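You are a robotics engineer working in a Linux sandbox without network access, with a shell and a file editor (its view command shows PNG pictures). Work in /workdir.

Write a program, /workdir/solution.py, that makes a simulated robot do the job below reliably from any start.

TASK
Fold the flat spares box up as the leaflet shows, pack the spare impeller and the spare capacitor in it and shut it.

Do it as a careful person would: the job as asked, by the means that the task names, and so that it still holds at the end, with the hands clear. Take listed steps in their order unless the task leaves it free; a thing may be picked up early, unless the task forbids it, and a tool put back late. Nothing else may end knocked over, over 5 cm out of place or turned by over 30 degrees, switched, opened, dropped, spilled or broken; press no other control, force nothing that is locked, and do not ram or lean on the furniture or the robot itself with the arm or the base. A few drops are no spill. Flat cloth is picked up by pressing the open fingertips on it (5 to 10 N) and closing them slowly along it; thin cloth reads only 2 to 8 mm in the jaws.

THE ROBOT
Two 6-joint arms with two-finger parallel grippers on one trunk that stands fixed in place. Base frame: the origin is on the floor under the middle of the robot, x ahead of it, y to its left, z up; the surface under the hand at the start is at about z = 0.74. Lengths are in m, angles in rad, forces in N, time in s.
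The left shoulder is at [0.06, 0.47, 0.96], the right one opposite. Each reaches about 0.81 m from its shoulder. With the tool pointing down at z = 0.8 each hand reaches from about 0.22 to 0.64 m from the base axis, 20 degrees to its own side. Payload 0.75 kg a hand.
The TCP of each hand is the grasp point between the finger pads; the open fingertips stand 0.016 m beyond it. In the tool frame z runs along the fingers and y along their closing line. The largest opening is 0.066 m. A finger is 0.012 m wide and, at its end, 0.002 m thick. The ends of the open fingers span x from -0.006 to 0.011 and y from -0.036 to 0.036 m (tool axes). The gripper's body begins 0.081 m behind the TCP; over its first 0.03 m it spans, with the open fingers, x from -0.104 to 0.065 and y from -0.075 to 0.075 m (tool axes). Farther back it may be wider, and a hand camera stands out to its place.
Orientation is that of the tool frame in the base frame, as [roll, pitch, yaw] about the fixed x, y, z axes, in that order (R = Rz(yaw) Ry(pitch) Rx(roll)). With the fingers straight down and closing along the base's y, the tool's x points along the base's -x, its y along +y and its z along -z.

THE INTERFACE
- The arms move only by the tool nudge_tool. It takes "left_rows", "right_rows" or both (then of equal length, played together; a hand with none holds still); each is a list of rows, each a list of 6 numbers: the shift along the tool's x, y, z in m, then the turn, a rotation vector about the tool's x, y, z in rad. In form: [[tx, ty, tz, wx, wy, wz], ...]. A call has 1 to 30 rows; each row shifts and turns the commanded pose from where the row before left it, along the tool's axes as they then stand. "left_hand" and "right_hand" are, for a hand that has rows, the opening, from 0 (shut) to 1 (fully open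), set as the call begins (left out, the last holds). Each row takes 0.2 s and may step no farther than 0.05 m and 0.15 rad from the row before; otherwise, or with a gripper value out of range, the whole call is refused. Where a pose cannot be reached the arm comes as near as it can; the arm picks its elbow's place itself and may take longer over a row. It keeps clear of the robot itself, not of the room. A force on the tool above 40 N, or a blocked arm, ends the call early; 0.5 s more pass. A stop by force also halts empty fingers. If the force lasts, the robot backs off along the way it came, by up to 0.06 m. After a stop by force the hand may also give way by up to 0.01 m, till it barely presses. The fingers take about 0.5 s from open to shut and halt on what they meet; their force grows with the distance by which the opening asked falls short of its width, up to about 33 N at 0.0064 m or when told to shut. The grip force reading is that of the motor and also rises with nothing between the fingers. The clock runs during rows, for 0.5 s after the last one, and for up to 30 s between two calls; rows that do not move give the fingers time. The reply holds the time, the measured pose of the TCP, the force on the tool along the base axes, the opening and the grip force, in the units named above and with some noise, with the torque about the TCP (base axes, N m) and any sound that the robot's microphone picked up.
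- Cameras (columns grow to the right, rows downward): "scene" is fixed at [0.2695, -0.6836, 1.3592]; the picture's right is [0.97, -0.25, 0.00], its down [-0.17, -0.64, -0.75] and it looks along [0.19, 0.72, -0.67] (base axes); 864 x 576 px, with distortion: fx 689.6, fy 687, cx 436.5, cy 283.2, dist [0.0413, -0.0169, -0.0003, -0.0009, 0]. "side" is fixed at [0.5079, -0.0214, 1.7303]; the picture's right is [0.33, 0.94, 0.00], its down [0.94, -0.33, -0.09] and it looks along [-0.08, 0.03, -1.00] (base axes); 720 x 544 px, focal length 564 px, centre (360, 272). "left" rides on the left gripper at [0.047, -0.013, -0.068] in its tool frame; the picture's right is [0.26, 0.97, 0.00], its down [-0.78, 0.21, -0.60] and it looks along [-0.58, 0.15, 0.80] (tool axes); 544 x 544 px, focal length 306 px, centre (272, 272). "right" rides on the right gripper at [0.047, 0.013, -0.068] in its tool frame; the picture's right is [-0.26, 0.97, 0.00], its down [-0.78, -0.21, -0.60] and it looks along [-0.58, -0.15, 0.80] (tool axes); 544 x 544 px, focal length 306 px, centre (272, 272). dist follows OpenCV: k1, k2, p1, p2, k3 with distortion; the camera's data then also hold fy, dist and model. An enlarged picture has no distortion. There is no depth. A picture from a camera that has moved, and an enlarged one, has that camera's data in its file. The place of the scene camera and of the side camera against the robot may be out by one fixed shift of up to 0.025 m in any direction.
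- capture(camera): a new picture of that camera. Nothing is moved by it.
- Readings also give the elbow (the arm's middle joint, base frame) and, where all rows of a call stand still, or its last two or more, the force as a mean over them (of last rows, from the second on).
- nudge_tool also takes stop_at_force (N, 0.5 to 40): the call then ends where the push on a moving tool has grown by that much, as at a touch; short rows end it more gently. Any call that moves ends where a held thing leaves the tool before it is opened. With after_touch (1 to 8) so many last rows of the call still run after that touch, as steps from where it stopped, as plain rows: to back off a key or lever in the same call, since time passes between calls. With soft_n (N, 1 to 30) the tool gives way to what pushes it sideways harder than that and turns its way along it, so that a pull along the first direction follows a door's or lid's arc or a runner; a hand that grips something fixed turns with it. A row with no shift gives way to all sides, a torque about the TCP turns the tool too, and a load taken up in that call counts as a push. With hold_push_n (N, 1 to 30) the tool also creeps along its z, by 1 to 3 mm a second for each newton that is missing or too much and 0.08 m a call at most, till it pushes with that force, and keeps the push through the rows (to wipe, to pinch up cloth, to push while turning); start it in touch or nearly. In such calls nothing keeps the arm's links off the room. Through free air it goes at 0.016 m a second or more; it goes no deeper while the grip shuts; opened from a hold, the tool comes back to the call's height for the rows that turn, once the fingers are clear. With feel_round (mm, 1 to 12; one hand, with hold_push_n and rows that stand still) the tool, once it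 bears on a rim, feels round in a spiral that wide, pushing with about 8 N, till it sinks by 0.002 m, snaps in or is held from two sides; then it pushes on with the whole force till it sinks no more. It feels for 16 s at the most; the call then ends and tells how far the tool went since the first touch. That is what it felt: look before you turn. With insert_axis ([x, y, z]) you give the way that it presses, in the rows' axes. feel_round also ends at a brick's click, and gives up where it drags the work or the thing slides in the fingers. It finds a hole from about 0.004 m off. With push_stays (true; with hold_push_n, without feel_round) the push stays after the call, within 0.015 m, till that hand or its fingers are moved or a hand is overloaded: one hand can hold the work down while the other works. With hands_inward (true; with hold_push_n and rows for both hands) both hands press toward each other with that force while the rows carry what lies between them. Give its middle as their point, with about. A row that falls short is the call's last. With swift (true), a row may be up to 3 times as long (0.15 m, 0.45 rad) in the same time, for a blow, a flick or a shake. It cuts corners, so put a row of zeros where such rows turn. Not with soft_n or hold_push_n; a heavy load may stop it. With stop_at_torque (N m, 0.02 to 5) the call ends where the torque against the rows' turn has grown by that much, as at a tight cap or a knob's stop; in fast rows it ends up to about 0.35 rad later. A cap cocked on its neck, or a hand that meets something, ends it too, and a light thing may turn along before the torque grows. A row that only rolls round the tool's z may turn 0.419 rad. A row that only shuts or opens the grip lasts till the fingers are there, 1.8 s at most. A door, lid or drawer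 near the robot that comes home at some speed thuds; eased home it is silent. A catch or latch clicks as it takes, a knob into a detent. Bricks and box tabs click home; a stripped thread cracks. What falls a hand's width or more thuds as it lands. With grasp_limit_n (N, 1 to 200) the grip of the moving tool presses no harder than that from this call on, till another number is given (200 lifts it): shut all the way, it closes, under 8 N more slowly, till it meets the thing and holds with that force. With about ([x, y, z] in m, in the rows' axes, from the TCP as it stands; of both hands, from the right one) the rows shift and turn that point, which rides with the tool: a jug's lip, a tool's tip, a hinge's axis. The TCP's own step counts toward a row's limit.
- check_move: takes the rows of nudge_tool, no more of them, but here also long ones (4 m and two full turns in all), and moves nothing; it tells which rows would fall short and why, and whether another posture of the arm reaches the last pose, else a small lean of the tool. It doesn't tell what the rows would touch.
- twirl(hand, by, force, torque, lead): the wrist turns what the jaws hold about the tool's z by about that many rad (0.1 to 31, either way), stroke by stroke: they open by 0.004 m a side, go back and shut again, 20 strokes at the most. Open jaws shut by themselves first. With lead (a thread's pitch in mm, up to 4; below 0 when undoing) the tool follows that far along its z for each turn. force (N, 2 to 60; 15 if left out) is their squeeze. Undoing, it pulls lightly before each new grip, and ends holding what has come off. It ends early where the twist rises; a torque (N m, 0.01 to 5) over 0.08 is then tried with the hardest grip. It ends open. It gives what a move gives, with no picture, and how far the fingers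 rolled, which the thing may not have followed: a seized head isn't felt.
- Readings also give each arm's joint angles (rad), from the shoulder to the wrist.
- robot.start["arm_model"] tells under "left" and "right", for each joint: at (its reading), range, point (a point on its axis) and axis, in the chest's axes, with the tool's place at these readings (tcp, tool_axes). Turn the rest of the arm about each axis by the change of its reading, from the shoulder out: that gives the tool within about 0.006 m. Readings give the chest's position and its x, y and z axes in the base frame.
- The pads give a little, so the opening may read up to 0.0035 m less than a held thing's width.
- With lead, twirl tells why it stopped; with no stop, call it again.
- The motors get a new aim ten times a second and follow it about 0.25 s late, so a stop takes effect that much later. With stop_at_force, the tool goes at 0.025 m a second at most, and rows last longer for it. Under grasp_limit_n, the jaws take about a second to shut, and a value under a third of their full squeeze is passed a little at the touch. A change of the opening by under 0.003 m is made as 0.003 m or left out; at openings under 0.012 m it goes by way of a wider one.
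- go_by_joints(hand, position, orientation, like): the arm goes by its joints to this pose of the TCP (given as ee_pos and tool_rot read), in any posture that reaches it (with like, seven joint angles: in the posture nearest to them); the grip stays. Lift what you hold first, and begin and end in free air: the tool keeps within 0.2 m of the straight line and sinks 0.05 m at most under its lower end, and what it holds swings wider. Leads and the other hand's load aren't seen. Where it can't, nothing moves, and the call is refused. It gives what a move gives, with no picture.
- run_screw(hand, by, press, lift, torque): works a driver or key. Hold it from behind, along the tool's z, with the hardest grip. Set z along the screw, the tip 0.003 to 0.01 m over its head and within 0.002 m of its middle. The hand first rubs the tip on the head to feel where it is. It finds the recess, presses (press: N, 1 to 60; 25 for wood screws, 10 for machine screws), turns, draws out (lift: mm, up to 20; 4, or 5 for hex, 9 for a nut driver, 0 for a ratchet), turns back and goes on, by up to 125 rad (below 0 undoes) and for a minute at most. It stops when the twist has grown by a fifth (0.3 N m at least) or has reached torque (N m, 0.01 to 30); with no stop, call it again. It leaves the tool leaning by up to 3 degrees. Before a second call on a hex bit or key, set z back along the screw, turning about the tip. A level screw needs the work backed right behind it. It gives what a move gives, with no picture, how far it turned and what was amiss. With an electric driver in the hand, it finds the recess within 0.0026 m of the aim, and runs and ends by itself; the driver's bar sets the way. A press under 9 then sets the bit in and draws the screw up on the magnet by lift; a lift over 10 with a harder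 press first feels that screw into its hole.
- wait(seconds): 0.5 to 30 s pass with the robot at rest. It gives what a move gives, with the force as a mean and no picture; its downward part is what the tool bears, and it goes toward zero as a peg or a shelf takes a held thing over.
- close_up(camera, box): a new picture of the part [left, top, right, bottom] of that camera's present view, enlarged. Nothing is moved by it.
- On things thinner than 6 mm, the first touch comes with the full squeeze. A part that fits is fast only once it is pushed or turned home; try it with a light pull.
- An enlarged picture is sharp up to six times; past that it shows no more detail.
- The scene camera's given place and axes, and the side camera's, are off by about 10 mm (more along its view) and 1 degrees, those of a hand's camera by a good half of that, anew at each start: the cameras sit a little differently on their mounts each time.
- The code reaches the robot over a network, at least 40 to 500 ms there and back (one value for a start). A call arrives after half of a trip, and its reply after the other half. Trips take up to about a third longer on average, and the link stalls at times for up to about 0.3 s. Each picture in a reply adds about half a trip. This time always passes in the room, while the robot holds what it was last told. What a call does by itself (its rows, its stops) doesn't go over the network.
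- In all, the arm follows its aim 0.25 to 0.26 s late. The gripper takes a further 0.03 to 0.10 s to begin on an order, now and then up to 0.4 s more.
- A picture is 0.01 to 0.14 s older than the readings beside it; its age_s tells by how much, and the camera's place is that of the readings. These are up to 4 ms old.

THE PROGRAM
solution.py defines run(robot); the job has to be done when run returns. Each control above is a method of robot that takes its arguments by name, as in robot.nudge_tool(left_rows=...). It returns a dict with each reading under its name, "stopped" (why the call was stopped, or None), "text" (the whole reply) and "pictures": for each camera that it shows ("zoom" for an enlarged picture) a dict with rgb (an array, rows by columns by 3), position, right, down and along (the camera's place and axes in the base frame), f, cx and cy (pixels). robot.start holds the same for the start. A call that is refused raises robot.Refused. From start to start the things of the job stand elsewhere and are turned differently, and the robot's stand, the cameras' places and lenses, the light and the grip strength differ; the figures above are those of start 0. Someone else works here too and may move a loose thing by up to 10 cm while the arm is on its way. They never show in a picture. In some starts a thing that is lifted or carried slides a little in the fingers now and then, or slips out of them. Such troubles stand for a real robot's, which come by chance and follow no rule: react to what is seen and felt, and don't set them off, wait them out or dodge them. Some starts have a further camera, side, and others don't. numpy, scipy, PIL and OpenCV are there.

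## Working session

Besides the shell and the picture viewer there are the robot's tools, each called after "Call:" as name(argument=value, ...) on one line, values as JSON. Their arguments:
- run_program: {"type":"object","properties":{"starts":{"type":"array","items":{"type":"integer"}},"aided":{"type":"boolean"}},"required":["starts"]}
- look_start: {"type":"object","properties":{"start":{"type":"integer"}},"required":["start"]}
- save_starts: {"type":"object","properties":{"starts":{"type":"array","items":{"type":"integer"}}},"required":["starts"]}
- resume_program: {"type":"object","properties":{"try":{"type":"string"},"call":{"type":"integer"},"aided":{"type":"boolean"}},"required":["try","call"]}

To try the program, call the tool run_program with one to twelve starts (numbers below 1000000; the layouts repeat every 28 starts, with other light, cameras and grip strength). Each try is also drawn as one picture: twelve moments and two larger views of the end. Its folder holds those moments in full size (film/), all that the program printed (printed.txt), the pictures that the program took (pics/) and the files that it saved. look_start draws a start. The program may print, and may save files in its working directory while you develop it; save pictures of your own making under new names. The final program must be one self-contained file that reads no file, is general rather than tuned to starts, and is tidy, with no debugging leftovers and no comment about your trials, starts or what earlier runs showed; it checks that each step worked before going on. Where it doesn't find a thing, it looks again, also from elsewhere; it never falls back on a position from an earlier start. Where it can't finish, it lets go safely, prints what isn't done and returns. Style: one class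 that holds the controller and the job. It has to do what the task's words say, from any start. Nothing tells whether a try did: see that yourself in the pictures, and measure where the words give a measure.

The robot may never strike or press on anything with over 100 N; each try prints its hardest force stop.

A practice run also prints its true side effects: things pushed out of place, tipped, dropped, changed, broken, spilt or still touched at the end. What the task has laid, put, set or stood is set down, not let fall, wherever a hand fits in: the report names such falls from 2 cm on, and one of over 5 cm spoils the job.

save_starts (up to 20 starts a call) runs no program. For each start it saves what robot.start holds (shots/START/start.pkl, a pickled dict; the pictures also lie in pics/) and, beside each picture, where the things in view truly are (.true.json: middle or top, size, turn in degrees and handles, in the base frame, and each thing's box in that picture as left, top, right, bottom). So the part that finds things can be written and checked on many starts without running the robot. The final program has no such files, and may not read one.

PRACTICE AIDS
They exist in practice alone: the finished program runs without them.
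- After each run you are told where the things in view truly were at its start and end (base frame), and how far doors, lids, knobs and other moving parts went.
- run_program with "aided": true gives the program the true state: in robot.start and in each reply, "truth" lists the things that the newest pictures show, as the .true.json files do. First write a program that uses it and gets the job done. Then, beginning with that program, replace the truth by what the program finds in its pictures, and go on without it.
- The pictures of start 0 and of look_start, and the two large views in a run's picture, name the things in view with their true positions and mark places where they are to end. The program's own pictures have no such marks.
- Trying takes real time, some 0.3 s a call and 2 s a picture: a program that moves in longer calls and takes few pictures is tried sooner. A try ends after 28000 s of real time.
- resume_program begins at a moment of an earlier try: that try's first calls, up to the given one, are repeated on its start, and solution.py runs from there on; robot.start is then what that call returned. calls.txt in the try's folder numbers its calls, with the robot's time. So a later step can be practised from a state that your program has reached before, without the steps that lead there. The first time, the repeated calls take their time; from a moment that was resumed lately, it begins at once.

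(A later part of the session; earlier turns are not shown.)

Call:
run_program(starts=[20,21,22,23,24,25,26,27], aided=false)

```text
start 20: the program ran to its end; ended at 1018 s after 625 calls; force stops 0; side effects: none; picture: runs/091_start20/film.png
truly, at the start (base frame, m): flat spares box middle [0.42, 0.088, 0.741], turned 149.0 degrees; spare impeller middle [0.48, -0.325, 0.752], turned 175.0 degrees; flat spares box inside top [0.419, 0.087, 0.743], turned 149.0 degrees; spare capacitor middle [0.593, 0.243, 0.752], turned 138.0 degrees; flat spares box lid middle [0.319, -0.079, 0.741], turned to -0.0 degrees (shut 90.0, open 0.0); flat spares box right front ear middle [0.369, 0.238, 0.741], turned to -0.0 degrees (shut 90.0, open 0.0); flat spares box lid flap middle [0.273, -0.157, 0.741], turned to 0.0 degrees (shut 90.0, open 0.0); flat spares box left lid wing middle [0.412, -0.139, 0.741], turned to 0.0 degrees (shut 90.0, open 0.0); flat spares box front wall middle [0.471, 0.174, 0.741], turned to -0.0 degrees (shut 90.0, open 0.0); flat spares box right side middle [0.317, 0.15, 0.741], turned to 0.0 degrees (shut 90.0, open 0.0); flat spares box wall top middle [0.485, 0.197, 0.741], turned to -0.0 degrees (shut 90.0, open 0.0); flat spares box inner wall middle [0.499, 0.22, 0.741], turned to -0.0 degrees (shut 90.0, open 0.0); flat spares box back wall middle [0.368, 0.002, 0.741], turned to -0.0 degrees (shut 90.0, open 0.0); flat spares box right lid wing middle [0.223, -0.025, 0.741], turned to 0.0 degrees (shut 90.0, open 0.0); flat spares box left back ear middle [0.471, -0.059, 0.741], turned to 0.0 degrees (shut 90.0, open 0.0); flat spares box right back ear middle [0.266, 0.064, 0.741], turned to 0.0 degrees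 (shut 90.0, open 0.0)
truly, at the end (base frame, m): flat spares box middle [0.403, 0.092, 0.741], turned -179.0 degrees; flat spares box inside top [0.403, 0.091, 0.743], turned -179.0 degrees; flat spares box wall top middle [0.402, 0.166, 0.789], turned to 85.7 degrees (shut 90.0, open 0.0); flat spares box right front ear middle [0.334, 0.165, 0.765], turned to 89.6 degrees (shut 90.0, open 0.0); flat spares box front wall middle [0.402, 0.169, 0.765], turned to 89.4 degrees (shut 90.0, open 0.0); flat spares box inner wall middle [0.402, 0.162, 0.766], turned to 93.7 degrees (shut 90.0, open 0.0); flat spares box lid flap middle [0.402, 0.158, 0.764], turned to 84.7 degrees (shut 90.0, open 0.0); flat spares box lid middle [0.403, 0.085, 0.786], turned to 94.6 degrees (shut 90.0, open 0.0); flat spares box right side middle [0.306, 0.091, 0.765], turned to 89.6 degrees (shut 90.0, open 0.0); flat spares box right lid wing middle [0.312, 0.086, 0.768], turned to 93.2 degrees (shut 90.0, open 0.0); flat spares box left lid wing middle [0.492, 0.089, 0.768], turned to 100.0 degrees (shut 90.0, open 0.0); flat spares box left side middle [0.5, 0.094, 0.765], turned to 89.6 degrees (shut 90.0, open 0.0); flat spares box right back ear middle [0.334, 0.018, 0.765], turned to 89.5 degrees (shut 90.0, open 0.0); flat spares box back wall middle [0.404, 0.015, 0.765], turned to 87.5 degrees (shut 90.0, open 0.0)
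truly, parts that move: flat spares box lid turns from 90 (shut) to 0 (open) degrees: -0 at the start, -0.6 to 94.6 on the way, 94.6 at the end; flat spares box right front ear turns from 90 (shut) to 0 (open) degrees: -0 at the start, -53.5 to 158.5 on the way, 89.6 at the end; flat spares box lid flap turns from 90 (shut) to 0 (open) degrees: 0 at the start, 0 to 112.7 on the way, 84.7 at the end; flat spares box left lid wing turns from 90 (shut) to 0 (open) degrees: 0 at the start, 0 to 172 on the way, 100 at the end; flat spares box front wall turns from 90 (shut) to 0 (open) degrees: -0 at the start, -0.1 to 90.7 on the way, 89.4 at the end; flat spares box right side turns from 90 (shut) to 0 (open) degrees: 0 at the start, -0.8 to 153.1 on the way, 89.6 at the end; flat spares box wall top turns from 90 (shut) to 0 (open) degrees: -0 at the start, -0 to 98.5 on the way, 85.7 at the end; flat spares box inner wall turns from 90 (shut) to 0 (open) degrees: -0 at the start, -0 to 109.1 on the way, 93.7 at the end
The box is folded, packed and shut.

start 21: the program ran to its end; ended at 1077 s after 598 calls; force stops 0; side effects: none; picture: runs/091_start21/film.png
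truly, at the start (base frame, m): flat spares box middle [0.434, 0.031, 0.741], turned 157.0 degrees; spare impeller middle [0.533, -0.337, 0.752], turned 160.0 degrees; flat spares box inside top [0.433, 0.03, 0.743], turned 157.0 degrees; spare capacitor middle [0.66, 0.15, 0.752], turned 101.0 degrees; flat spares box lid middle [0.356, -0.148, 0.741], turned to 0.0 degrees (shut 90.0, open 0.0); flat spares box right lid wing middle [0.254, -0.107, 0.741], turned to 0.0 degrees (shut 90.0, open 0.0); flat spares box lid flap middle [0.32, -0.231, 0.741], turned to 0.0 degrees (shut 90.0, open 0.0); flat spares box back wall middle [0.394, -0.061, 0.741], turned to -0.0 degrees (shut 90.0, open 0.0); flat spares box left lid wing middle [0.456, -0.194, 0.741], turned to 0.0 degrees (shut 90.0, open 0.0); flat spares box right back ear middle [0.284, -0.013, 0.741], turned to 0.0 degrees (shut 90.0, open 0.0); flat spares box right front ear middle [0.364, 0.173, 0.741], turned to -0.0 degrees (shut 90.0, open 0.0); flat spares box right side middle [0.323, 0.079, 0.741], turned to 0.0 degrees (shut 90.0, open 0.0); flat spares box left back ear middle [0.504, -0.108, 0.741], turned to 0.0 degrees (shut 90.0, open 0.0); flat spares box front wall middle [0.473, 0.124, 0.741], turned to -0.0 degrees (shut 90.0, open 0.0); flat spares box wall top middle [0.484, 0.148, 0.741], turned to -0.0 degrees (shut 90.0, open 0.0); flat spares box inner wall middle [0.494, 0.172, 0.741], turned to 0.0 degrees (shut 90.0, open 0.0)
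truly, at the end (base frame, m): flat spares box middle [0.398, 0.088, 0.741], turned -180.0 degrees; spare impeller middle [0.365, 0.089, 0.755], turned 163.0 degrees; flat spares box inside top [0.398, 0.086, 0.743], turned -180.0 degrees; spare capacitor middle [0.457, 0.089, 0.755], turned 0.0 degrees; flat spares box wall top middle [0.398, 0.161, 0.789], turned to 83.9 degrees (shut 90.0, open 0.0); flat spares box right front ear middle [0.33, 0.161, 0.765], turned to 89.6 degrees (shut 90.0, open 0.0); flat spares box front wall middle [0.398, 0.165, 0.765], turned to 89.4 degrees (shut 90.0, open 0.0); flat spares box inner wall middle [0.398, 0.157, 0.766], turned to 95.2 degrees (shut 90.0, open 0.0); flat spares box lid flap middle [0.398, 0.153, 0.766], turned to 85.8 degrees (shut 90.0, open 0.0); flat spares box lid middle [0.398, 0.081, 0.787], turned to 93.9 degrees (shut 90.0, open 0.0); flat spares box right side middle [0.302, 0.087, 0.765], turned to 89.4 degrees (shut 90.0, open 0.0); flat spares box right lid wing middle [0.307, 0.083, 0.769], turned to 92.9 degrees (shut 90.0, open 0.0); flat spares box left lid wing middle [0.488, 0.084, 0.769], turned to 98.6 degrees (shut 90.0, open 0.0); flat spares box left side middle [0.495, 0.088, 0.765], turned to 89.4 degrees (shut 90.0, open 0.0); flat spares box right back ear middle [0.328, 0.014, 0.765], turned to 89.4 degrees (shut 90.0, open 0.0); flat spares box back wall middle [0.399, 0.01, 0.765], turned to 87.4 degrees (shut 90.0, open 0.0)
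truly, parts that move: flat spares box lid turns from 90 (shut) to 0 (open) degrees: 0 at the start, -3.6 to 93.9 on the way, 93.9 at the end; flat spares box right lid wing turns from 90 (shut) to 0 (open) degrees: 0 at the start, 0 to 160 on the way, 92.9 at the end; flat spares box lid flap turns from 90 (shut) to 0 (open) degrees: 0 at the start, 0 to 106.8 on the way, 85.8 at the end; flat spares box back wall turns from 90 (shut) to 0 (open) degrees: -0 at the start, -0.8 to 90.5 on the way, 87.4 at the end; flat spares box left lid wing turns from 90 (shut) to 0 (open) degrees: 0 at the start, 0 to 171 on the way, 98.6 at the end; flat spares box right back ear turns from 90 (shut) to 0 (open) degrees: 0 at the start, -58.9 to 159.1 on the way, 89.4 at the end; flat spares box right front ear turns from 90 (shut) to 0 (open) degrees: -0 at the start, -58.9 to 159.5 on the way, 89.6 at the end; flat spares box right side turns from 90 (shut) to 0 (open) degrees: 0 at the start, -0.5 to 154.7 on the way, 89.4 at the end
The box is folded, packed and shut.

start 22: the program ran to its end; ended at 1250 s after 661 calls; force stops 0; side effects: none; picture: runs/091_start22/film.png
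truly, at the start (base frame, m): flat spares box middle [0.447, -0.003, 0.741], turned 18.0 degrees; spare impeller middle [0.446, -0.301, 0.752], turned -17.0 degrees; flat spares box inside top [0.447, -0.001, 0.743], turned 18.0 degrees; spare capacitor middle [0.55, 0.306, 0.752], turned -9.0 degrees; flat spares box lid middle [0.389, 0.184, 0.741], turned to 0.0 degrees (shut 90.0, open 0.0); flat spares box back wall middle [0.417, 0.093, 0.741], turned to -0.0 degrees (shut 90.0, open 0.0); flat spares box left lid wing middle [0.283, 0.153, 0.741], turned to 0.0 degrees (shut 90.0, open 0.0); flat spares box left front ear middle [0.364, -0.136, 0.741], turned to -0.0 degrees (shut 90.0, open 0.0); flat spares box lid flap middle [0.361, 0.27, 0.741], turned to 0.0 degrees (shut 90.0, open 0.0); flat spares box right lid wing middle [0.492, 0.22, 0.741], turned to 0.0 degrees (shut 90.0, open 0.0); flat spares box left back ear middle [0.303, 0.056, 0.741], turned to 0.0 degrees (shut 90.0, open 0.0); flat spares box right back ear middle [0.532, 0.129, 0.741], turned to 0.0 degrees (shut 90.0, open 0.0); flat spares box inner wall middle [0.493, -0.149, 0.741], turned to 0.0 degrees (shut 90.0, open 0.0); flat spares box wall top middle [0.486, -0.124, 0.741], turned to -0.0 degrees (shut 90.0, open 0.0); flat spares box front wall middle [0.477, -0.098, 0.741], turned to -0.0 degrees (shut 90.0, open 0.0); flat spares box left side middle [0.333, -0.039, 0.741], turned to 0.0 degrees (shut 90.0, open 0.0)
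truly, at the end (base frame, m): flat spares box middle [0.396, -0.089, 0.741], turned -1.0 degrees; spare impeller middle [0.422, -0.092, 0.755], turned 166.0 degrees; flat spares box inside top [0.396, -0.087, 0.743], turned -1.0 degrees; spare capacitor middle [0.338, -0.087, 0.755], turned 88.0 degrees; flat spares box wall top middle [0.395, -0.162, 0.789], turned to 86.4 degrees (shut 90.0, open 0.0); flat spares box left front ear middle [0.327, -0.161, 0.765], turned to 89.6 degrees (shut 90.0, open 0.0); flat spares box front wall middle [0.395, -0.166, 0.765], turned to 89.4 degrees (shut 90.0, open 0.0); flat spares box inner wall middle [0.395, -0.159, 0.766], turned to 92.7 degrees (shut 90.0, open 0.0); flat spares box lid flap middle [0.395, -0.154, 0.765], turned to 85.6 degrees (shut 90.0, open 0.0); flat spares box right front ear middle [0.462, -0.164, 0.765], turned to 89.6 degrees (shut 90.0, open 0.0); flat spares box lid middle [0.396, -0.082, 0.786], turned to 94.1 degrees (shut 90.0, open 0.0); flat spares box left side middle [0.299, -0.087, 0.765], turned to 89.5 degrees (shut 90.0, open 0.0); flat spares box left lid wing middle [0.306, -0.083, 0.769], turned to 95.9 degrees (shut 90.0, open 0.0); flat spares box right lid wing middle [0.485, -0.086, 0.769], turned to 100.7 degrees (shut 90.0, open 0.0); flat spares box right side middle [0.493, -0.091, 0.765], turned to 89.6 degrees (shut 90.0, open 0.0); flat spares box left back ear middle [0.327, -0.014, 0.765], turned to 89.4 degrees (shut 90.0, open 0.0)
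truly, parts that move: flat spares box lid turns from 90 (shut) to 0 (open) degrees: 0 at the start, -0.6 to 94.1 on the way, 94.1 at the end; flat spares box back wall turns from 90 (shut) to 0 (open) degrees: -0 at the start, -1.6 to 90.5 on the way, 87.5 at the end; flat spares box left lid wing turns from 90 (shut) to 0 (open) degrees: 0 at the start, 0 to 165 on the way, 95.9 at the end; flat spares box left front ear turns from 90 (shut) to 0 (open) degrees: -0 at the start, -58.8 to 159.8 on the way, 89.6 at the end; flat spares box lid flap turns from 90 (shut) to 0 (open) degrees: 0 at the start, 0 to 110.4 on the way, 85.6 at the end; flat spares box right lid wing turns from 90 (shut) to 0 (open) degrees: 0 at the start, 0 to 172 on the way, 100.7 at the end; flat spares box left back ear turns from 90 (shut) to 0 (open) degrees: 0 at the start, -58.7 to 159.3 on the way, 89.4 at the end; flat spares box right back ear turns from 90 (shut) to 0 (open) degrees: 0 at the start, -67.2 to 158.6 on the way, 89.4 at the end
The box is folded, packed and shut.

start 23: the program ran to its end; ended at 1001 s after 585 calls; force stops 0; side effects: none; picture: runs/091_start23/film.png
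truly, at the start (base frame, m): flat spares box middle [0.345, -0.03, 0.741], turned 8.0 degrees; spare impeller middle [0.429, -0.349, 0.752], turned -108.0 degrees; flat spares box inside top [0.345, -0.028, 0.743], turned 8.0 degrees; spare capacitor middle [0.457, 0.283, 0.752], turned -166.0 degrees; flat spares box back wall middle [0.331, 0.07, 0.741], turned to -0.0 degrees (shut 90.0, open 0.0); flat spares box lid middle [0.317, 0.164, 0.741], turned to 0.0 degrees (shut 90.0, open 0.0); flat spares box right back ear middle [0.45, 0.086, 0.741], turned to 0.0 degrees (shut 90.0, open 0.0); flat spares box right lid wing middle [0.425, 0.183, 0.741], turned to 0.0 degrees (shut 90.0, open 0.0); flat spares box left back ear middle [0.212, 0.052, 0.741], turned to 0.0 degrees (shut 90.0, open 0.0); flat spares box left lid wing middle [0.208, 0.151, 0.741], turned to 0.0 degrees (shut 90.0, open 0.0); flat spares box lid flap middle [0.304, 0.253, 0.741], turned to 0.0 degrees (shut 90.0, open 0.0); flat spares box left front ear middle [0.241, -0.148, 0.741], turned to -0.0 degrees (shut 90.0, open 0.0); flat spares box right side middle [0.464, -0.012, 0.741], turned to 0.0 degrees (shut 90.0, open 0.0); flat spares box left side middle [0.226, -0.047, 0.741], turned to 0.0 degrees (shut 90.0, open 0.0); flat spares box front wall middle [0.36, -0.129, 0.741], turned to -0.0 degrees (shut 90.0, open 0.0); flat spares box wall top middle [0.364, -0.155, 0.741], turned to -0.0 degrees (shut 90.0, open 0.0)
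truly, at the end (base frame, m): flat spares box middle [0.401, -0.087, 0.741], turned 0.0 degrees; spare impeller middle [0.432, -0.086, 0.755], turned 4.0 degrees; flat spares box inside top [0.401, -0.085, 0.743], turned 0.0 degrees; flat spares box wall top middle [0.402, -0.16, 0.789], turned to 85.8 degrees (shut 90.0, open 0.0); flat spares box left front ear middle [0.334, -0.16, 0.765], turned to 89.6 degrees (shut 90.0, open 0.0); flat spares box front wall middle [0.402, -0.163, 0.765], turned to 89.4 degrees (shut 90.0, open 0.0); flat spares box inner wall middle [0.402, -0.156, 0.766], turned to 93.3 degrees (shut 90.0, open 0.0); flat spares box lid flap middle [0.402, -0.152, 0.765], turned to 85.3 degrees (shut 90.0, open 0.0); flat spares box right front ear middle [0.469, -0.16, 0.765], turned to 89.6 degrees (shut 90.0, open 0.0); flat spares box lid middle [0.401, -0.079, 0.786], turned to 94.4 degrees (shut 90.0, open 0.0); flat spares box left side middle [0.305, -0.087, 0.765], turned to 89.5 degrees (shut 90.0, open 0.0); flat spares box left lid wing middle [0.311, -0.082, 0.768], turned to 96.6 degrees (shut 90.0, open 0.0); flat spares box right lid wing middle [0.49, -0.082, 0.768], turned to 99.9 degrees (shut 90.0, open 0.0); flat spares box right side middle [0.498, -0.086, 0.765], turned to 89.5 degrees (shut 90.0, open 0.0); flat spares box left back ear middle [0.331, -0.013, 0.765], turned to 89.4 degrees (shut 90.0, open 0.0); flat spares box back wall middle [0.401, -0.009, 0.765], turned to 87.5 degrees (shut 90.0, open 0.0)
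truly, parts that move: flat spares box back wall turns from 90 (shut) to 0 (open) degrees: -0 at the start, -0.8 to 90.5 on the way, 87.5 at the end; flat spares box lid turns from 90 (shut) to 0 (open) degrees: 0 at the start, -0.6 to 94.4 on the way, 94.4 at the end; flat spares box right back ear turns from 90 (shut) to 0 (open) degrees: 0 at the start, -72.5 to 158.5 on the way, 89.4 at the end; flat spares box right lid wing turns from 90 (shut) to 0 (open) degrees: 0 at the start, 0 to 172 on the way, 99.9 at the end; flat spares box left back ear turns from 90 (shut) to 0 (open) degrees: 0 at the start, -63.6 to 159.8 on the way, 89.4 at the end; flat spares box left lid wing turns from 90 (shut) to 0 (open) degrees: 0 at the start, 0 to 164.7 on the way, 96.6 at the end; flat spares box lid flap turns from 90 (shut) to 0 (open) degrees: 0 at the start, 0 to 112.6 on the way, 85.3 at the end; flat spares box left front ear turns from 90 (shut) to 0 (open) degrees: -0 at the start, -63.6 to 158.2 on the way, 89.6 at the end
The box is folded, packed and shut.

start 24: the program ran to its end; ended at 1137 s after 619 calls; force stops 0; side effects: none; picture: runs/091_start24/film.png
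truly, at the start (base frame, m): flat spares box middle [0.431, -0.094, 0.741], turned -7.0 degrees; spare impeller middle [0.405, -0.348, 0.752], turned -58.0 degrees; flat spares box inside top [0.431, -0.093, 0.743], turned -7.0 degrees; spare capacitor middle [0.321, 0.276, 0.752], turned 73.0 degrees; flat spares box left lid wing middle [0.345, 0.116, 0.741], turned to 0.0 degrees (shut 90.0, open 0.0); flat spares box left back ear middle [0.324, 0.019, 0.741], turned to 0.0 degrees (shut 90.0, open 0.0); flat spares box wall top middle [0.416, -0.221, 0.741], turned to -0.0 degrees (shut 90.0, open 0.0); flat spares box lid middle [0.454, 0.099, 0.741], turned to 0.0 degrees (shut 90.0, open 0.0); flat spares box front wall middle [0.419, -0.194, 0.741], turned to -0.0 degrees (shut 90.0, open 0.0); flat spares box inner wall middle [0.413, -0.247, 0.741], turned to 0.0 degrees (shut 90.0, open 0.0); flat spares box left front ear middle [0.299, -0.182, 0.741], turned to -0.0 degrees (shut 90.0, open 0.0); flat spares box back wall middle [0.443, 0.005, 0.741], turned to -0.0 degrees (shut 90.0, open 0.0); flat spares box left side middle [0.311, -0.08, 0.741], turned to 0.0 degrees (shut 90.0, open 0.0); flat spares box lid flap middle [0.465, 0.189, 0.741], turned to 0.0 degrees (shut 90.0, open 0.0); flat spares box right front ear middle [0.538, -0.21, 0.741], turned to -0.0 degrees (shut 90.0, open 0.0); flat spares box right lid wing middle [0.563, 0.089, 0.741], turned to 0.0 degrees (shut 90.0, open 0.0)
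truly, at the end (base frame, m): flat spares box middle [0.385, -0.087, 0.741], turned 0.0 degrees; spare impeller middle [0.412, -0.095, 0.755], turned -47.0 degrees; flat spares box inside top [0.385, -0.085, 0.743], turned 0.0 degrees; spare capacitor middle [0.328, -0.089, 0.755], turned 180.0 degrees; flat spares box wall top middle [0.385, -0.16, 0.789], turned to 85.0 degrees (shut 90.0, open 0.0); flat spares box left front ear middle [0.318, -0.16, 0.765], turned to 89.6 degrees (shut 90.0, open 0.0); flat spares box front wall middle [0.385, -0.164, 0.765], turned to 89.4 degrees (shut 90.0, open 0.0); flat spares box inner wall middle [0.385, -0.156, 0.766], turned to 94.1 degrees (shut 90.0, open 0.0); flat spares box lid flap middle [0.385, -0.152, 0.764], turned to 85.1 degrees (shut 90.0, open 0.0); flat spares box lid middle [0.386, -0.08, 0.786], turned to 94.5 degrees (shut 90.0, open 0.0); flat spares box left side middle [0.289, -0.086, 0.765], turned to 89.5 degrees (shut 90.0, open 0.0); flat spares box left lid wing middle [0.295, -0.082, 0.768], turned to 94.7 degrees (shut 90.0, open 0.0); flat spares box right lid wing middle [0.474, -0.082, 0.768], turned to 100.8 degrees (shut 90.0, open 0.0); flat spares box right side middle [0.482, -0.087, 0.765], turned to 89.5 degrees (shut 90.0, open 0.0); flat spares box left back ear middle [0.316, -0.013, 0.765], turned to 89.4 degrees (shut 90.0, open 0.0); flat spares box back wall middle [0.386, -0.009, 0.765], turned to 87.5 degrees (shut 90.0, open 0.0)
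truly, parts that move: flat spares box left lid wing turns from 90 (shut) to 0 (open) degrees: 0 at the start, 0 to 162.7 on the way, 94.7 at the end; flat spares box left back ear turns from 90 (shut) to 0 (open) degrees: 0 at the start, -56 to 158.1 on the way, 89.4 at the end; flat spares box wall top turns from 90 (shut) to 0 (open) degrees: -0 at the start, -0 to 98.9 on the way, 85 at the end; flat spares box lid turns from 90 (shut) to 0 (open) degrees: 0 at the start, -0.9 to 94.5 on the way, 94.5 at the end; flat spares box front wall turns from 90 (shut) to 0 (open) degrees: -0 at the start, -0 to 90.8 on the way, 89.4 at the end; flat spares box inner wall turns from 90 (shut) to 0 (open) degrees: 0 at the start, 0 to 109.4 on the way, 94.1 at the end; flat spares box left front ear turns from 90 (shut) to 0 (open) degrees: -0 at the start, -56 to 160 on the way, 89.6 at the end; flat spares box back wall turns from 90 (shut) to 0 (open) degrees: -0 at the start, -0.8 to 90.5 on the way, 87.5 at the end
The box is folded, packed and shut.

start 25: the program ran to its end; ended at 1187 s after 647 calls; force stops 0; side effects: none; picture: runs/091_start25/film.png
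truly, at the start (base frame, m): flat spares box middle [0.448, 0.041, 0.741], turned 151.0 degrees; spare impeller middle [0.525, -0.354, 0.752], turned -97.0 degrees; flat spares box inside top [0.448, 0.04, 0.743], turned 151.0 degrees; spare capacitor middle [0.315, 0.217, 0.752], turned -15.0 degrees; flat spares box right side middle [0.344, 0.1, 0.741], turned to 0.0 degrees (shut 90.0, open 0.0); flat spares box right front ear middle [0.394, 0.189, 0.741], turned to -0.0 degrees (shut 90.0, open 0.0); flat spares box right back ear middle [0.295, 0.013, 0.741], turned to 0.0 degrees (shut 90.0, open 0.0); flat spares box lid flap middle [0.309, -0.208, 0.741], turned to 0.0 degrees (shut 90.0, open 0.0); flat spares box lid middle [0.353, -0.129, 0.741], turned to 0.0 degrees (shut 90.0, open 0.0); flat spares box left lid wing middle [0.447, -0.186, 0.741], turned to 0.0 degrees (shut 90.0, open 0.0); flat spares box front wall middle [0.498, 0.129, 0.741], turned to -0.0 degrees (shut 90.0, open 0.0); flat spares box wall top middle [0.511, 0.152, 0.741], turned to -0.0 degrees (shut 90.0, open 0.0); flat spares box back wall middle [0.399, -0.046, 0.741], turned to -0.0 degrees (shut 90.0, open 0.0); flat spares box inner wall middle [0.524, 0.175, 0.741], turned to 0.0 degrees (shut 90.0, open 0.0); flat spares box right lid wing middle [0.256, -0.078, 0.741], turned to 0.0 degrees (shut 90.0, open 0.0); flat spares box left back ear middle [0.504, -0.104, 0.741], turned to 0.0 degrees (shut 90.0, open 0.0)
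truly, at the end (base frame, m): flat spares box middle [0.392, 0.093, 0.741], turned -178.0 degrees; spare impeller middle [0.358, 0.096, 0.755], turned 88.0 degrees; flat spares box inside top [0.392, 0.092, 0.743], turned -178.0 degrees; spare capacitor middle [0.451, 0.098, 0.755], turned -179.0 degrees; flat spares box wall top middle [0.39, 0.167, 0.789], turned to 84.4 degrees (shut 90.0, open 0.0); flat spares box right front ear middle [0.322, 0.165, 0.765], turned to 89.6 degrees (shut 90.0, open 0.0); flat spares box front wall middle [0.39, 0.17, 0.765], turned to 89.4 degrees (shut 90.0, open 0.0); flat spares box inner wall middle [0.39, 0.163, 0.766], turned to 94.7 degrees (shut 90.0, open 0.0); flat spares box lid flap middle [0.39, 0.158, 0.764], turned to 85.2 degrees (shut 90.0, open 0.0); flat spares box left front ear middle [0.457, 0.169, 0.765], turned to 89.6 degrees (shut 90.0, open 0.0); flat spares box lid middle [0.392, 0.086, 0.786], turned to 94.5 degrees (shut 90.0, open 0.0); flat spares box right side middle [0.295, 0.09, 0.765], turned to 89.5 degrees (shut 90.0, open 0.0); flat spares box right lid wing middle [0.302, 0.086, 0.768], turned to 96.7 degrees (shut 90.0, open 0.0); flat spares box left lid wing middle [0.481, 0.091, 0.768], turned to 98.6 degrees (shut 90.0, open 0.0); flat spares box left side middle [0.489, 0.096, 0.765], turned to 89.5 degrees (shut 90.0, open 0.0); flat spares box right back ear middle [0.324, 0.018, 0.765], turned to 89.4 degrees (shut 90.0, open 0.0)
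truly, parts that move: flat spares box right side turns from 90 (shut) to 0 (open) degrees: 0 at the start, -0.2 to 155.9 on the way, 89.5 at the end; flat spares box right front ear turns from 90 (shut) to 0 (open) degrees: -0 at the start, -63 to 159.6 on the way, 89.6 at the end; flat spares box right back ear turns from 90 (shut) to 0 (open) degrees: 0 at the start, -63 to 160.2 on the way, 89.4 at the end; flat spares box lid flap turns from 90 (shut) to 0 (open) degrees: 0 at the start, 0 to 106.9 on the way, 85.2 at the end; flat spares box lid turns from 90 (shut) to 0 (open) degrees: 0 at the start, -0.7 to 94.5 on the way, 94.5 at the end; flat spares box left lid wing turns from 90 (shut) to 0 (open) degrees: 0 at the start, 0 to 169.9 on the way, 98.6 at the end; flat spares box front wall turns from 90 (shut) to 0 (open) degrees: -0 at the start, -0.1 to 90.6 on the way, 89.4 at the end; flat spares box wall top turns from 90 (shut) to 0 (open) degrees: -0 at the start, -0 to 98.7 on the way, 84.4 at the end
The box is folded, packed and shut.

start 26: the program ran to its end; ended at 1077 s after 604 calls; force stops 0; side effects: none; picture: runs/091_start26/film.png
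truly, at the start (base frame, m): flat spares box middle [0.461, 0.03, 0.741], turned 2.0 degrees; spare impeller middle [0.611, -0.293, 0.752], turned -74.0 degrees; flat spares box inside top [0.461, 0.031, 0.743], turned 2.0 degrees; spare capacitor middle [0.643, 0.341, 0.752], turned 113.0 degrees; flat spares box left lid wing middle [0.343, 0.223, 0.741], turned to 0.0 degrees (shut 90.0, open 0.0); flat spares box left back ear middle [0.337, 0.124, 0.741], turned to 0.0 degrees (shut 90.0, open 0.0); flat spares box lid middle [0.453, 0.225, 0.741], turned to 0.0 degrees (shut 90.0, open 0.0); flat spares box back wall middle [0.457, 0.13, 0.741], turned to -0.0 degrees (shut 90.0, open 0.0); flat spares box lid flap middle [0.449, 0.315, 0.741], turned to 0.0 degrees (shut 90.0, open 0.0); flat spares box left side middle [0.341, 0.024, 0.741], turned to 0.0 degrees (shut 90.0, open 0.0); flat spares box right lid wing middle [0.562, 0.232, 0.741], turned to 0.0 degrees (shut 90.0, open 0.0); flat spares box right back ear middle [0.577, 0.134, 0.741], turned to 0.0 degrees (shut 90.0, open 0.0); flat spares box right side middle [0.581, 0.035, 0.741], turned to 0.0 degrees (shut 90.0, open 0.0); flat spares box left front ear middle [0.346, -0.078, 0.741], turned to -0.0 degrees (shut 90.0, open 0.0); flat spares box front wall middle [0.465, -0.071, 0.741], turned to -0.0 degrees (shut 90.0, open 0.0); flat spares box wall top middle [0.467, -0.097, 0.741], turned to -0.0 degrees (shut 90.0, open 0.0)
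truly, at the end (base frame, m): flat spares box middle [0.401, -0.083, 0.741], turned 1.0 degrees; spare impeller middle [0.428, -0.085, 0.755], turned -77.0 degrees; flat spares box inside top [0.401, -0.082, 0.743], turned 1.0 degrees; spare capacitor middle [0.343, -0.086, 0.755], turned -180.0 degrees; flat spares box wall top middle [0.401, -0.157, 0.789], turned to 86.4 degrees (shut 90.0, open 0.0); flat spares box left front ear middle [0.334, -0.157, 0.765], turned to 89.6 degrees (shut 90.0, open 0.0); flat spares box front wall middle [0.401, -0.16, 0.765], turned to 89.4 degrees (shut 90.0, open 0.0); flat spares box inner wall middle [0.401, -0.153, 0.766], turned to 92.9 degrees (shut 90.0, open 0.0); flat spares box lid flap middle [0.401, -0.149, 0.765], turned to 85.3 degrees (shut 90.0, open 0.0); flat spares box left side middle [0.304, -0.084, 0.765], turned to 89.8 degrees (shut 90.0, open 0.0); flat spares box lid middle [0.4, -0.076, 0.786], turned to 94.2 degrees (shut 90.0, open 0.0); flat spares box left lid wing middle [0.311, -0.08, 0.768], turned to 96.7 degrees (shut 90.0, open 0.0); flat spares box right lid wing middle [0.489, -0.078, 0.769], turned to 100.5 degrees (shut 90.0, open 0.0); flat spares box right side middle [0.497, -0.082, 0.765], turned to 89.5 degrees (shut 90.0, open 0.0); flat spares box left back ear middle [0.33, -0.011, 0.765], turned to 89.4 degrees (shut 90.0, open 0.0); flat spares box back wall middle [0.4, -0.006, 0.765], turned to 87.5 degrees (shut 90.0, open 0.0)
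truly, parts that move: flat spares box left lid wing turns from 90 (shut) to 0 (open) degrees: 0 at the start, 0 to 167 on the way, 96.7 at the end; flat spares box left back ear turns from 90 (shut) to 0 (open) degrees: 0 at the start, -48.6 to 158.5 on the way, 89.4 at the end; flat spares box lid turns from 90 (shut) to 0 (open) degrees: 0 at the start, -0.8 to 94.2 on the way, 94.2 at the end; flat spares box back wall turns from 90 (shut) to 0 (open) degrees: -0 at the start, -2 to 90.5 on the way, 87.5 at the end; flat spares box lid flap turns from 90 (shut) to 0 (open) degrees: 0 at the start, 0 to 106.7 on the way, 85.3 at the end; flat spares box left side turns from 90 (shut) to 0 (open) degrees: 0 at the start, -0.2 to 151.6 on the way, 89.8 at the end; flat spares box right lid wing turns from 90 (shut) to 0 (open) degrees: 0 at the start, 0 to 172 on the way, 100.5 at the end; flat spares box right back ear turns from 90 (shut) to 0 (open) degrees: 0 at the start, -71.3 to 155.9 on the way, 89.4 at the end
The box is folded, packed and shut.

start 27: the program ran to its end; ended at 981 s after 573 calls; force stops 0; side effects: none; picture: runs/091_start27/film.png
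truly, at the start (base frame, m): flat spares box middle [0.395, -0.072, 0.741], turned -3.0 degrees; spare impeller middle [0.531, -0.312, 0.752], turned 136.0 degrees; flat spares box inside top [0.396, -0.071, 0.743], turned -3.0 degrees; spare capacitor middle [0.48, 0.325, 0.752], turned -14.0 degrees; flat spares box left front ear middle [0.269, -0.167, 0.741], turned to -0.0 degrees (shut 90.0, open 0.0); flat spares box front wall middle [0.389, -0.172, 0.741], turned to -0.0 degrees (shut 90.0, open 0.0); flat spares box left side middle [0.275, -0.065, 0.741], turned to 0.0 degrees (shut 90.0, open 0.0); flat spares box wall top middle [0.388, -0.199, 0.741], turned to -0.0 degrees (shut 90.0, open 0.0); flat spares box left back ear middle [0.282, 0.034, 0.741], turned to 0.0 degrees (shut 90.0, open 0.0); flat spares box inner wall middle [0.386, -0.226, 0.741], turned to 0.0 degrees (shut 90.0, open 0.0); flat spares box left lid wing middle [0.298, 0.132, 0.741], turned to 0.0 degrees (shut 90.0, open 0.0); flat spares box back wall middle [0.401, 0.028, 0.741], turned to -0.0 degrees (shut 90.0, open 0.0); flat spares box lid middle [0.407, 0.123, 0.741], turned to 0.0 degrees (shut 90.0, open 0.0); flat spares box right front ear middle [0.509, -0.182, 0.741], turned to -0.0 degrees (shut 90.0, open 0.0); flat spares box right side middle [0.515, -0.08, 0.741], turned to 0.0 degrees (shut 90.0, open 0.0); flat spares box lid flap middle [0.413, 0.213, 0.741], turned to 0.0 degrees (shut 90.0, open 0.0)
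truly, at the end (base frame, m): flat spares box middle [0.382, -0.092, 0.741], turned -1.0 degrees; flat spares box inside top [0.382, -0.09, 0.743], turned -1.0 degrees; flat spares box wall top middle [0.381, -0.165, 0.789], turned to 86.1 degrees (shut 90.0, open 0.0); flat spares box left front ear middle [0.314, -0.164, 0.765], turned to 89.6 degrees (shut 90.0, open 0.0); flat spares box front wall middle [0.381, -0.168, 0.765], turned to 89.4 degrees (shut 90.0, open 0.0); flat spares box inner wall middle [0.381, -0.161, 0.766], turned to 93.3 degrees (shut 90.0, open 0.0); flat spares box lid flap middle [0.381, -0.157, 0.766], turned to 85.4 degrees (shut 90.0, open 0.0); flat spares box lid middle [0.382, -0.084, 0.787], turned to 94.0 degrees (shut 90.0, open 0.0); flat spares box left side middle [0.286, -0.09, 0.765], turned to 89.8 degrees (shut 90.0, open 0.0); flat spares box left lid wing middle [0.293, -0.085, 0.769], turned to 96.6 degrees (shut 90.0, open 0.0); flat spares box right lid wing middle [0.472, -0.089, 0.769], turned to 99.2 degrees (shut 90.0, open 0.0); flat spares box right side middle [0.479, -0.093, 0.765], turned to 89.4 degrees (shut 90.0, open 0.0); flat spares box back wall middle [0.384, -0.014, 0.765], turned to 87.5 degrees (shut 90.0, open 0.0)
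truly, parts that move: flat spares box left front ear turns from 90 (shut) to 0 (open) degrees: -0 at the start, -62.1 to 160.1 on the way, 89.6 at the end; flat spares box front wall turns from 90 (shut) to 0 (open) degrees: -0 at the start, -0 to 90.8 on the way, 89.4 at the end; flat spares box left side turns from 90 (shut) to 0 (open) degrees: 0 at the start, -0.8 to 155.6 on the way, 89.8 at the end; flat spares box wall top turns from 90 (shut) to 0 (open) degrees: -0 at the start, -0 to 98.8 on the way, 86.1 at the end; flat spares box left back ear turns from 90 (shut) to 0 (open) degrees: 0 at the start, -62.1 to 159.6 on the way, 89.4 at the end; flat spares box inner wall turns from 90 (shut) to 0 (open) degrees: 0 at the start, 0 to 113.2 on the way, 93.3 at the end; flat spares box left lid wing turns from 90 (shut) to 0 (open) degrees: 0 at the start, 0 to 164.5 on the way, 96.6 at the end; flat spares box back wall turns from 90 (shut) to 0 (open) degrees: -0 at the start, -2.4 to 90.5 on the way, 87.5 at the end
The box is folded, packed and shut.
```

View /workdir/runs/091_start20/film.png

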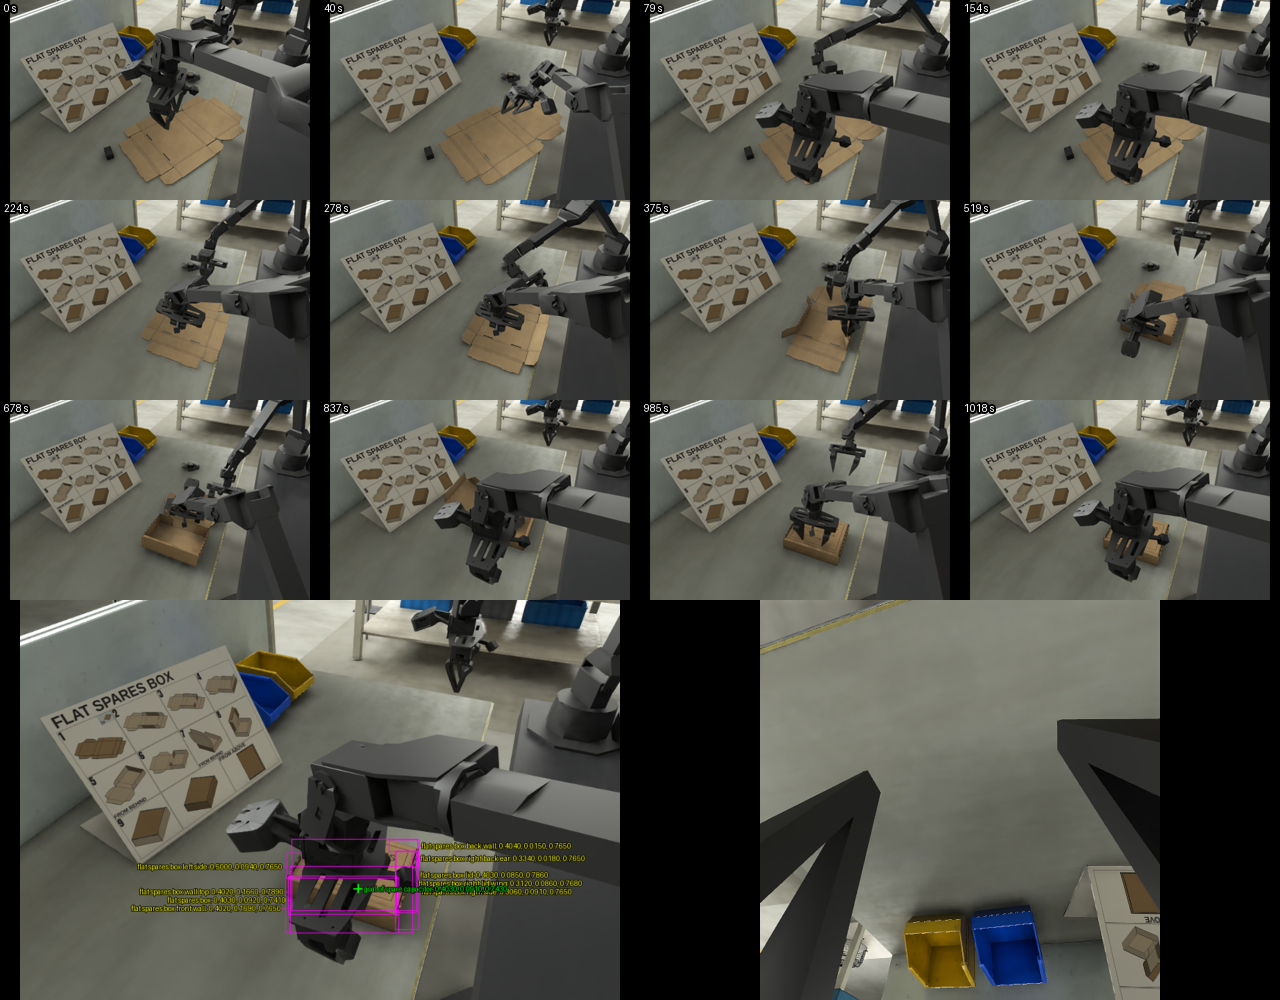

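```bash
cd /workdir; for s in 20 23 27; do ls runs/091_start$s/pics | grep png | tail -42 | tr '\n' ' '; echo; done; cat dev/mont.py; tail -5 runs/091_start20/calls.txt
```

```text
560_right.png 561_zoom.png 562_zoom.png 572_right.png 577_left.png 584_left.png 585_right.png 586_zoom.png 587_zoom.png 597_left.png 602_left.png 603_right.png 604_zoom.png 605_zoom.png 610_left.png 611_right.png 612_zoom.png 613_zoom.png 616_left.png 617_right.png 618_zoom.png 619_zoom.png 641_left.png 642_right.png 643_zoom.png 644_zoom.png 646_left.png 647_right.png 648_zoom.png 649_zoom.png 659_left.png 660_right.png 661_zoom.png 662_zoom.png 663_left.png 664_right.png 665_scene.png 666_side.png 669_left.png 670_right.png 671_scene.png 672_side.png 
502_left.png 503_right.png 504_zoom.png 505_zoom.png 509_right.png 520_right.png 524_right.png 533_left.png 534_right.png 535_zoom.png 536_zoom.png 546_right.png 551_left.png 559_left.png 560_right.png 561_zoom.png 562_zoom.png 574_left.png 578_left.png 579_right.png 580_zoom.png 581_zoom.png 586_left.png 587_right.png 588_zoom.png 589_zoom.png 592_left.png 593_right.png 594_zoom.png 595_zoom.png 615_left.png 616_right.png 617_zoom.png 618_zoom.png 620_left.png 621_right.png 622_zoom.png 623_zoom.png 632_left.png 633_right.png 634_zoom.png 635_zoom.png 
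501_zoom.png 502_zoom.png 507_right.png 515_left.png 516_right.png 517_zoom.png 518_zoom.png 532_right.png 536_left.png 544_left.png 545_right.png 546_zoom.png 547_zoom.png 557_left.png 562_left.png 563_right.png 564_zoom.png 565_zoom.png 570_left.png 571_right.png 572_zoom.png 573_zoom.png 576_left.png 577_right.png 578_zoom.png 579_zoom.png 600_left.png 601_right.png 602_zoom.png 603_zoom.png 605_left.png 606_right.png 607_zoom.png 608_zoom.png 617_left.png 618_right.png 619_zoom.png 620_zoom.png 621_left.png 622_right.png 623_scene.png 624_side.png 
import sys
from PIL import Image
# usage: mont.py cols width files...
cols=int(sys.argv[1]); W=int(sys.argv[2]); ims=[Image.open(f).convert('RGB') for f in sys.argv[3:]]
ims=[i.resize((W,int(i.height*W/i.width)),Image.LANCZOS) for i in ims]
rows=[ims[i:i+cols] for i in range(0,len(ims),cols)]
o=Image.new('RGB',(W*cols,sum(max(i.height for i in r) for r in rows)));y=0
for r in rows:
    for k,i in enumerate(r): o.paste(i,(k*W,y))
    y+=max(i.height for i in r)
o.save('/workdir/tmp/m.png')
621 1005.9 s capture
622 1009.9 s nudge_tool
623 1010.7 s nudge_tool
624 1014.7 s nudge_tool
625 1018.1 s nudge_tool
```

```bash
cd /workdir; python dev/mont.py 3 420 runs/091_start20/pics/{597_left,605_zoom,672_side}.png runs/091_start23/pics/{574_left,581_zoom,635_zoom}.png runs/091_start27/pics/{557_left,565_zoom,624_side}.png
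```

```text
(no output)
```

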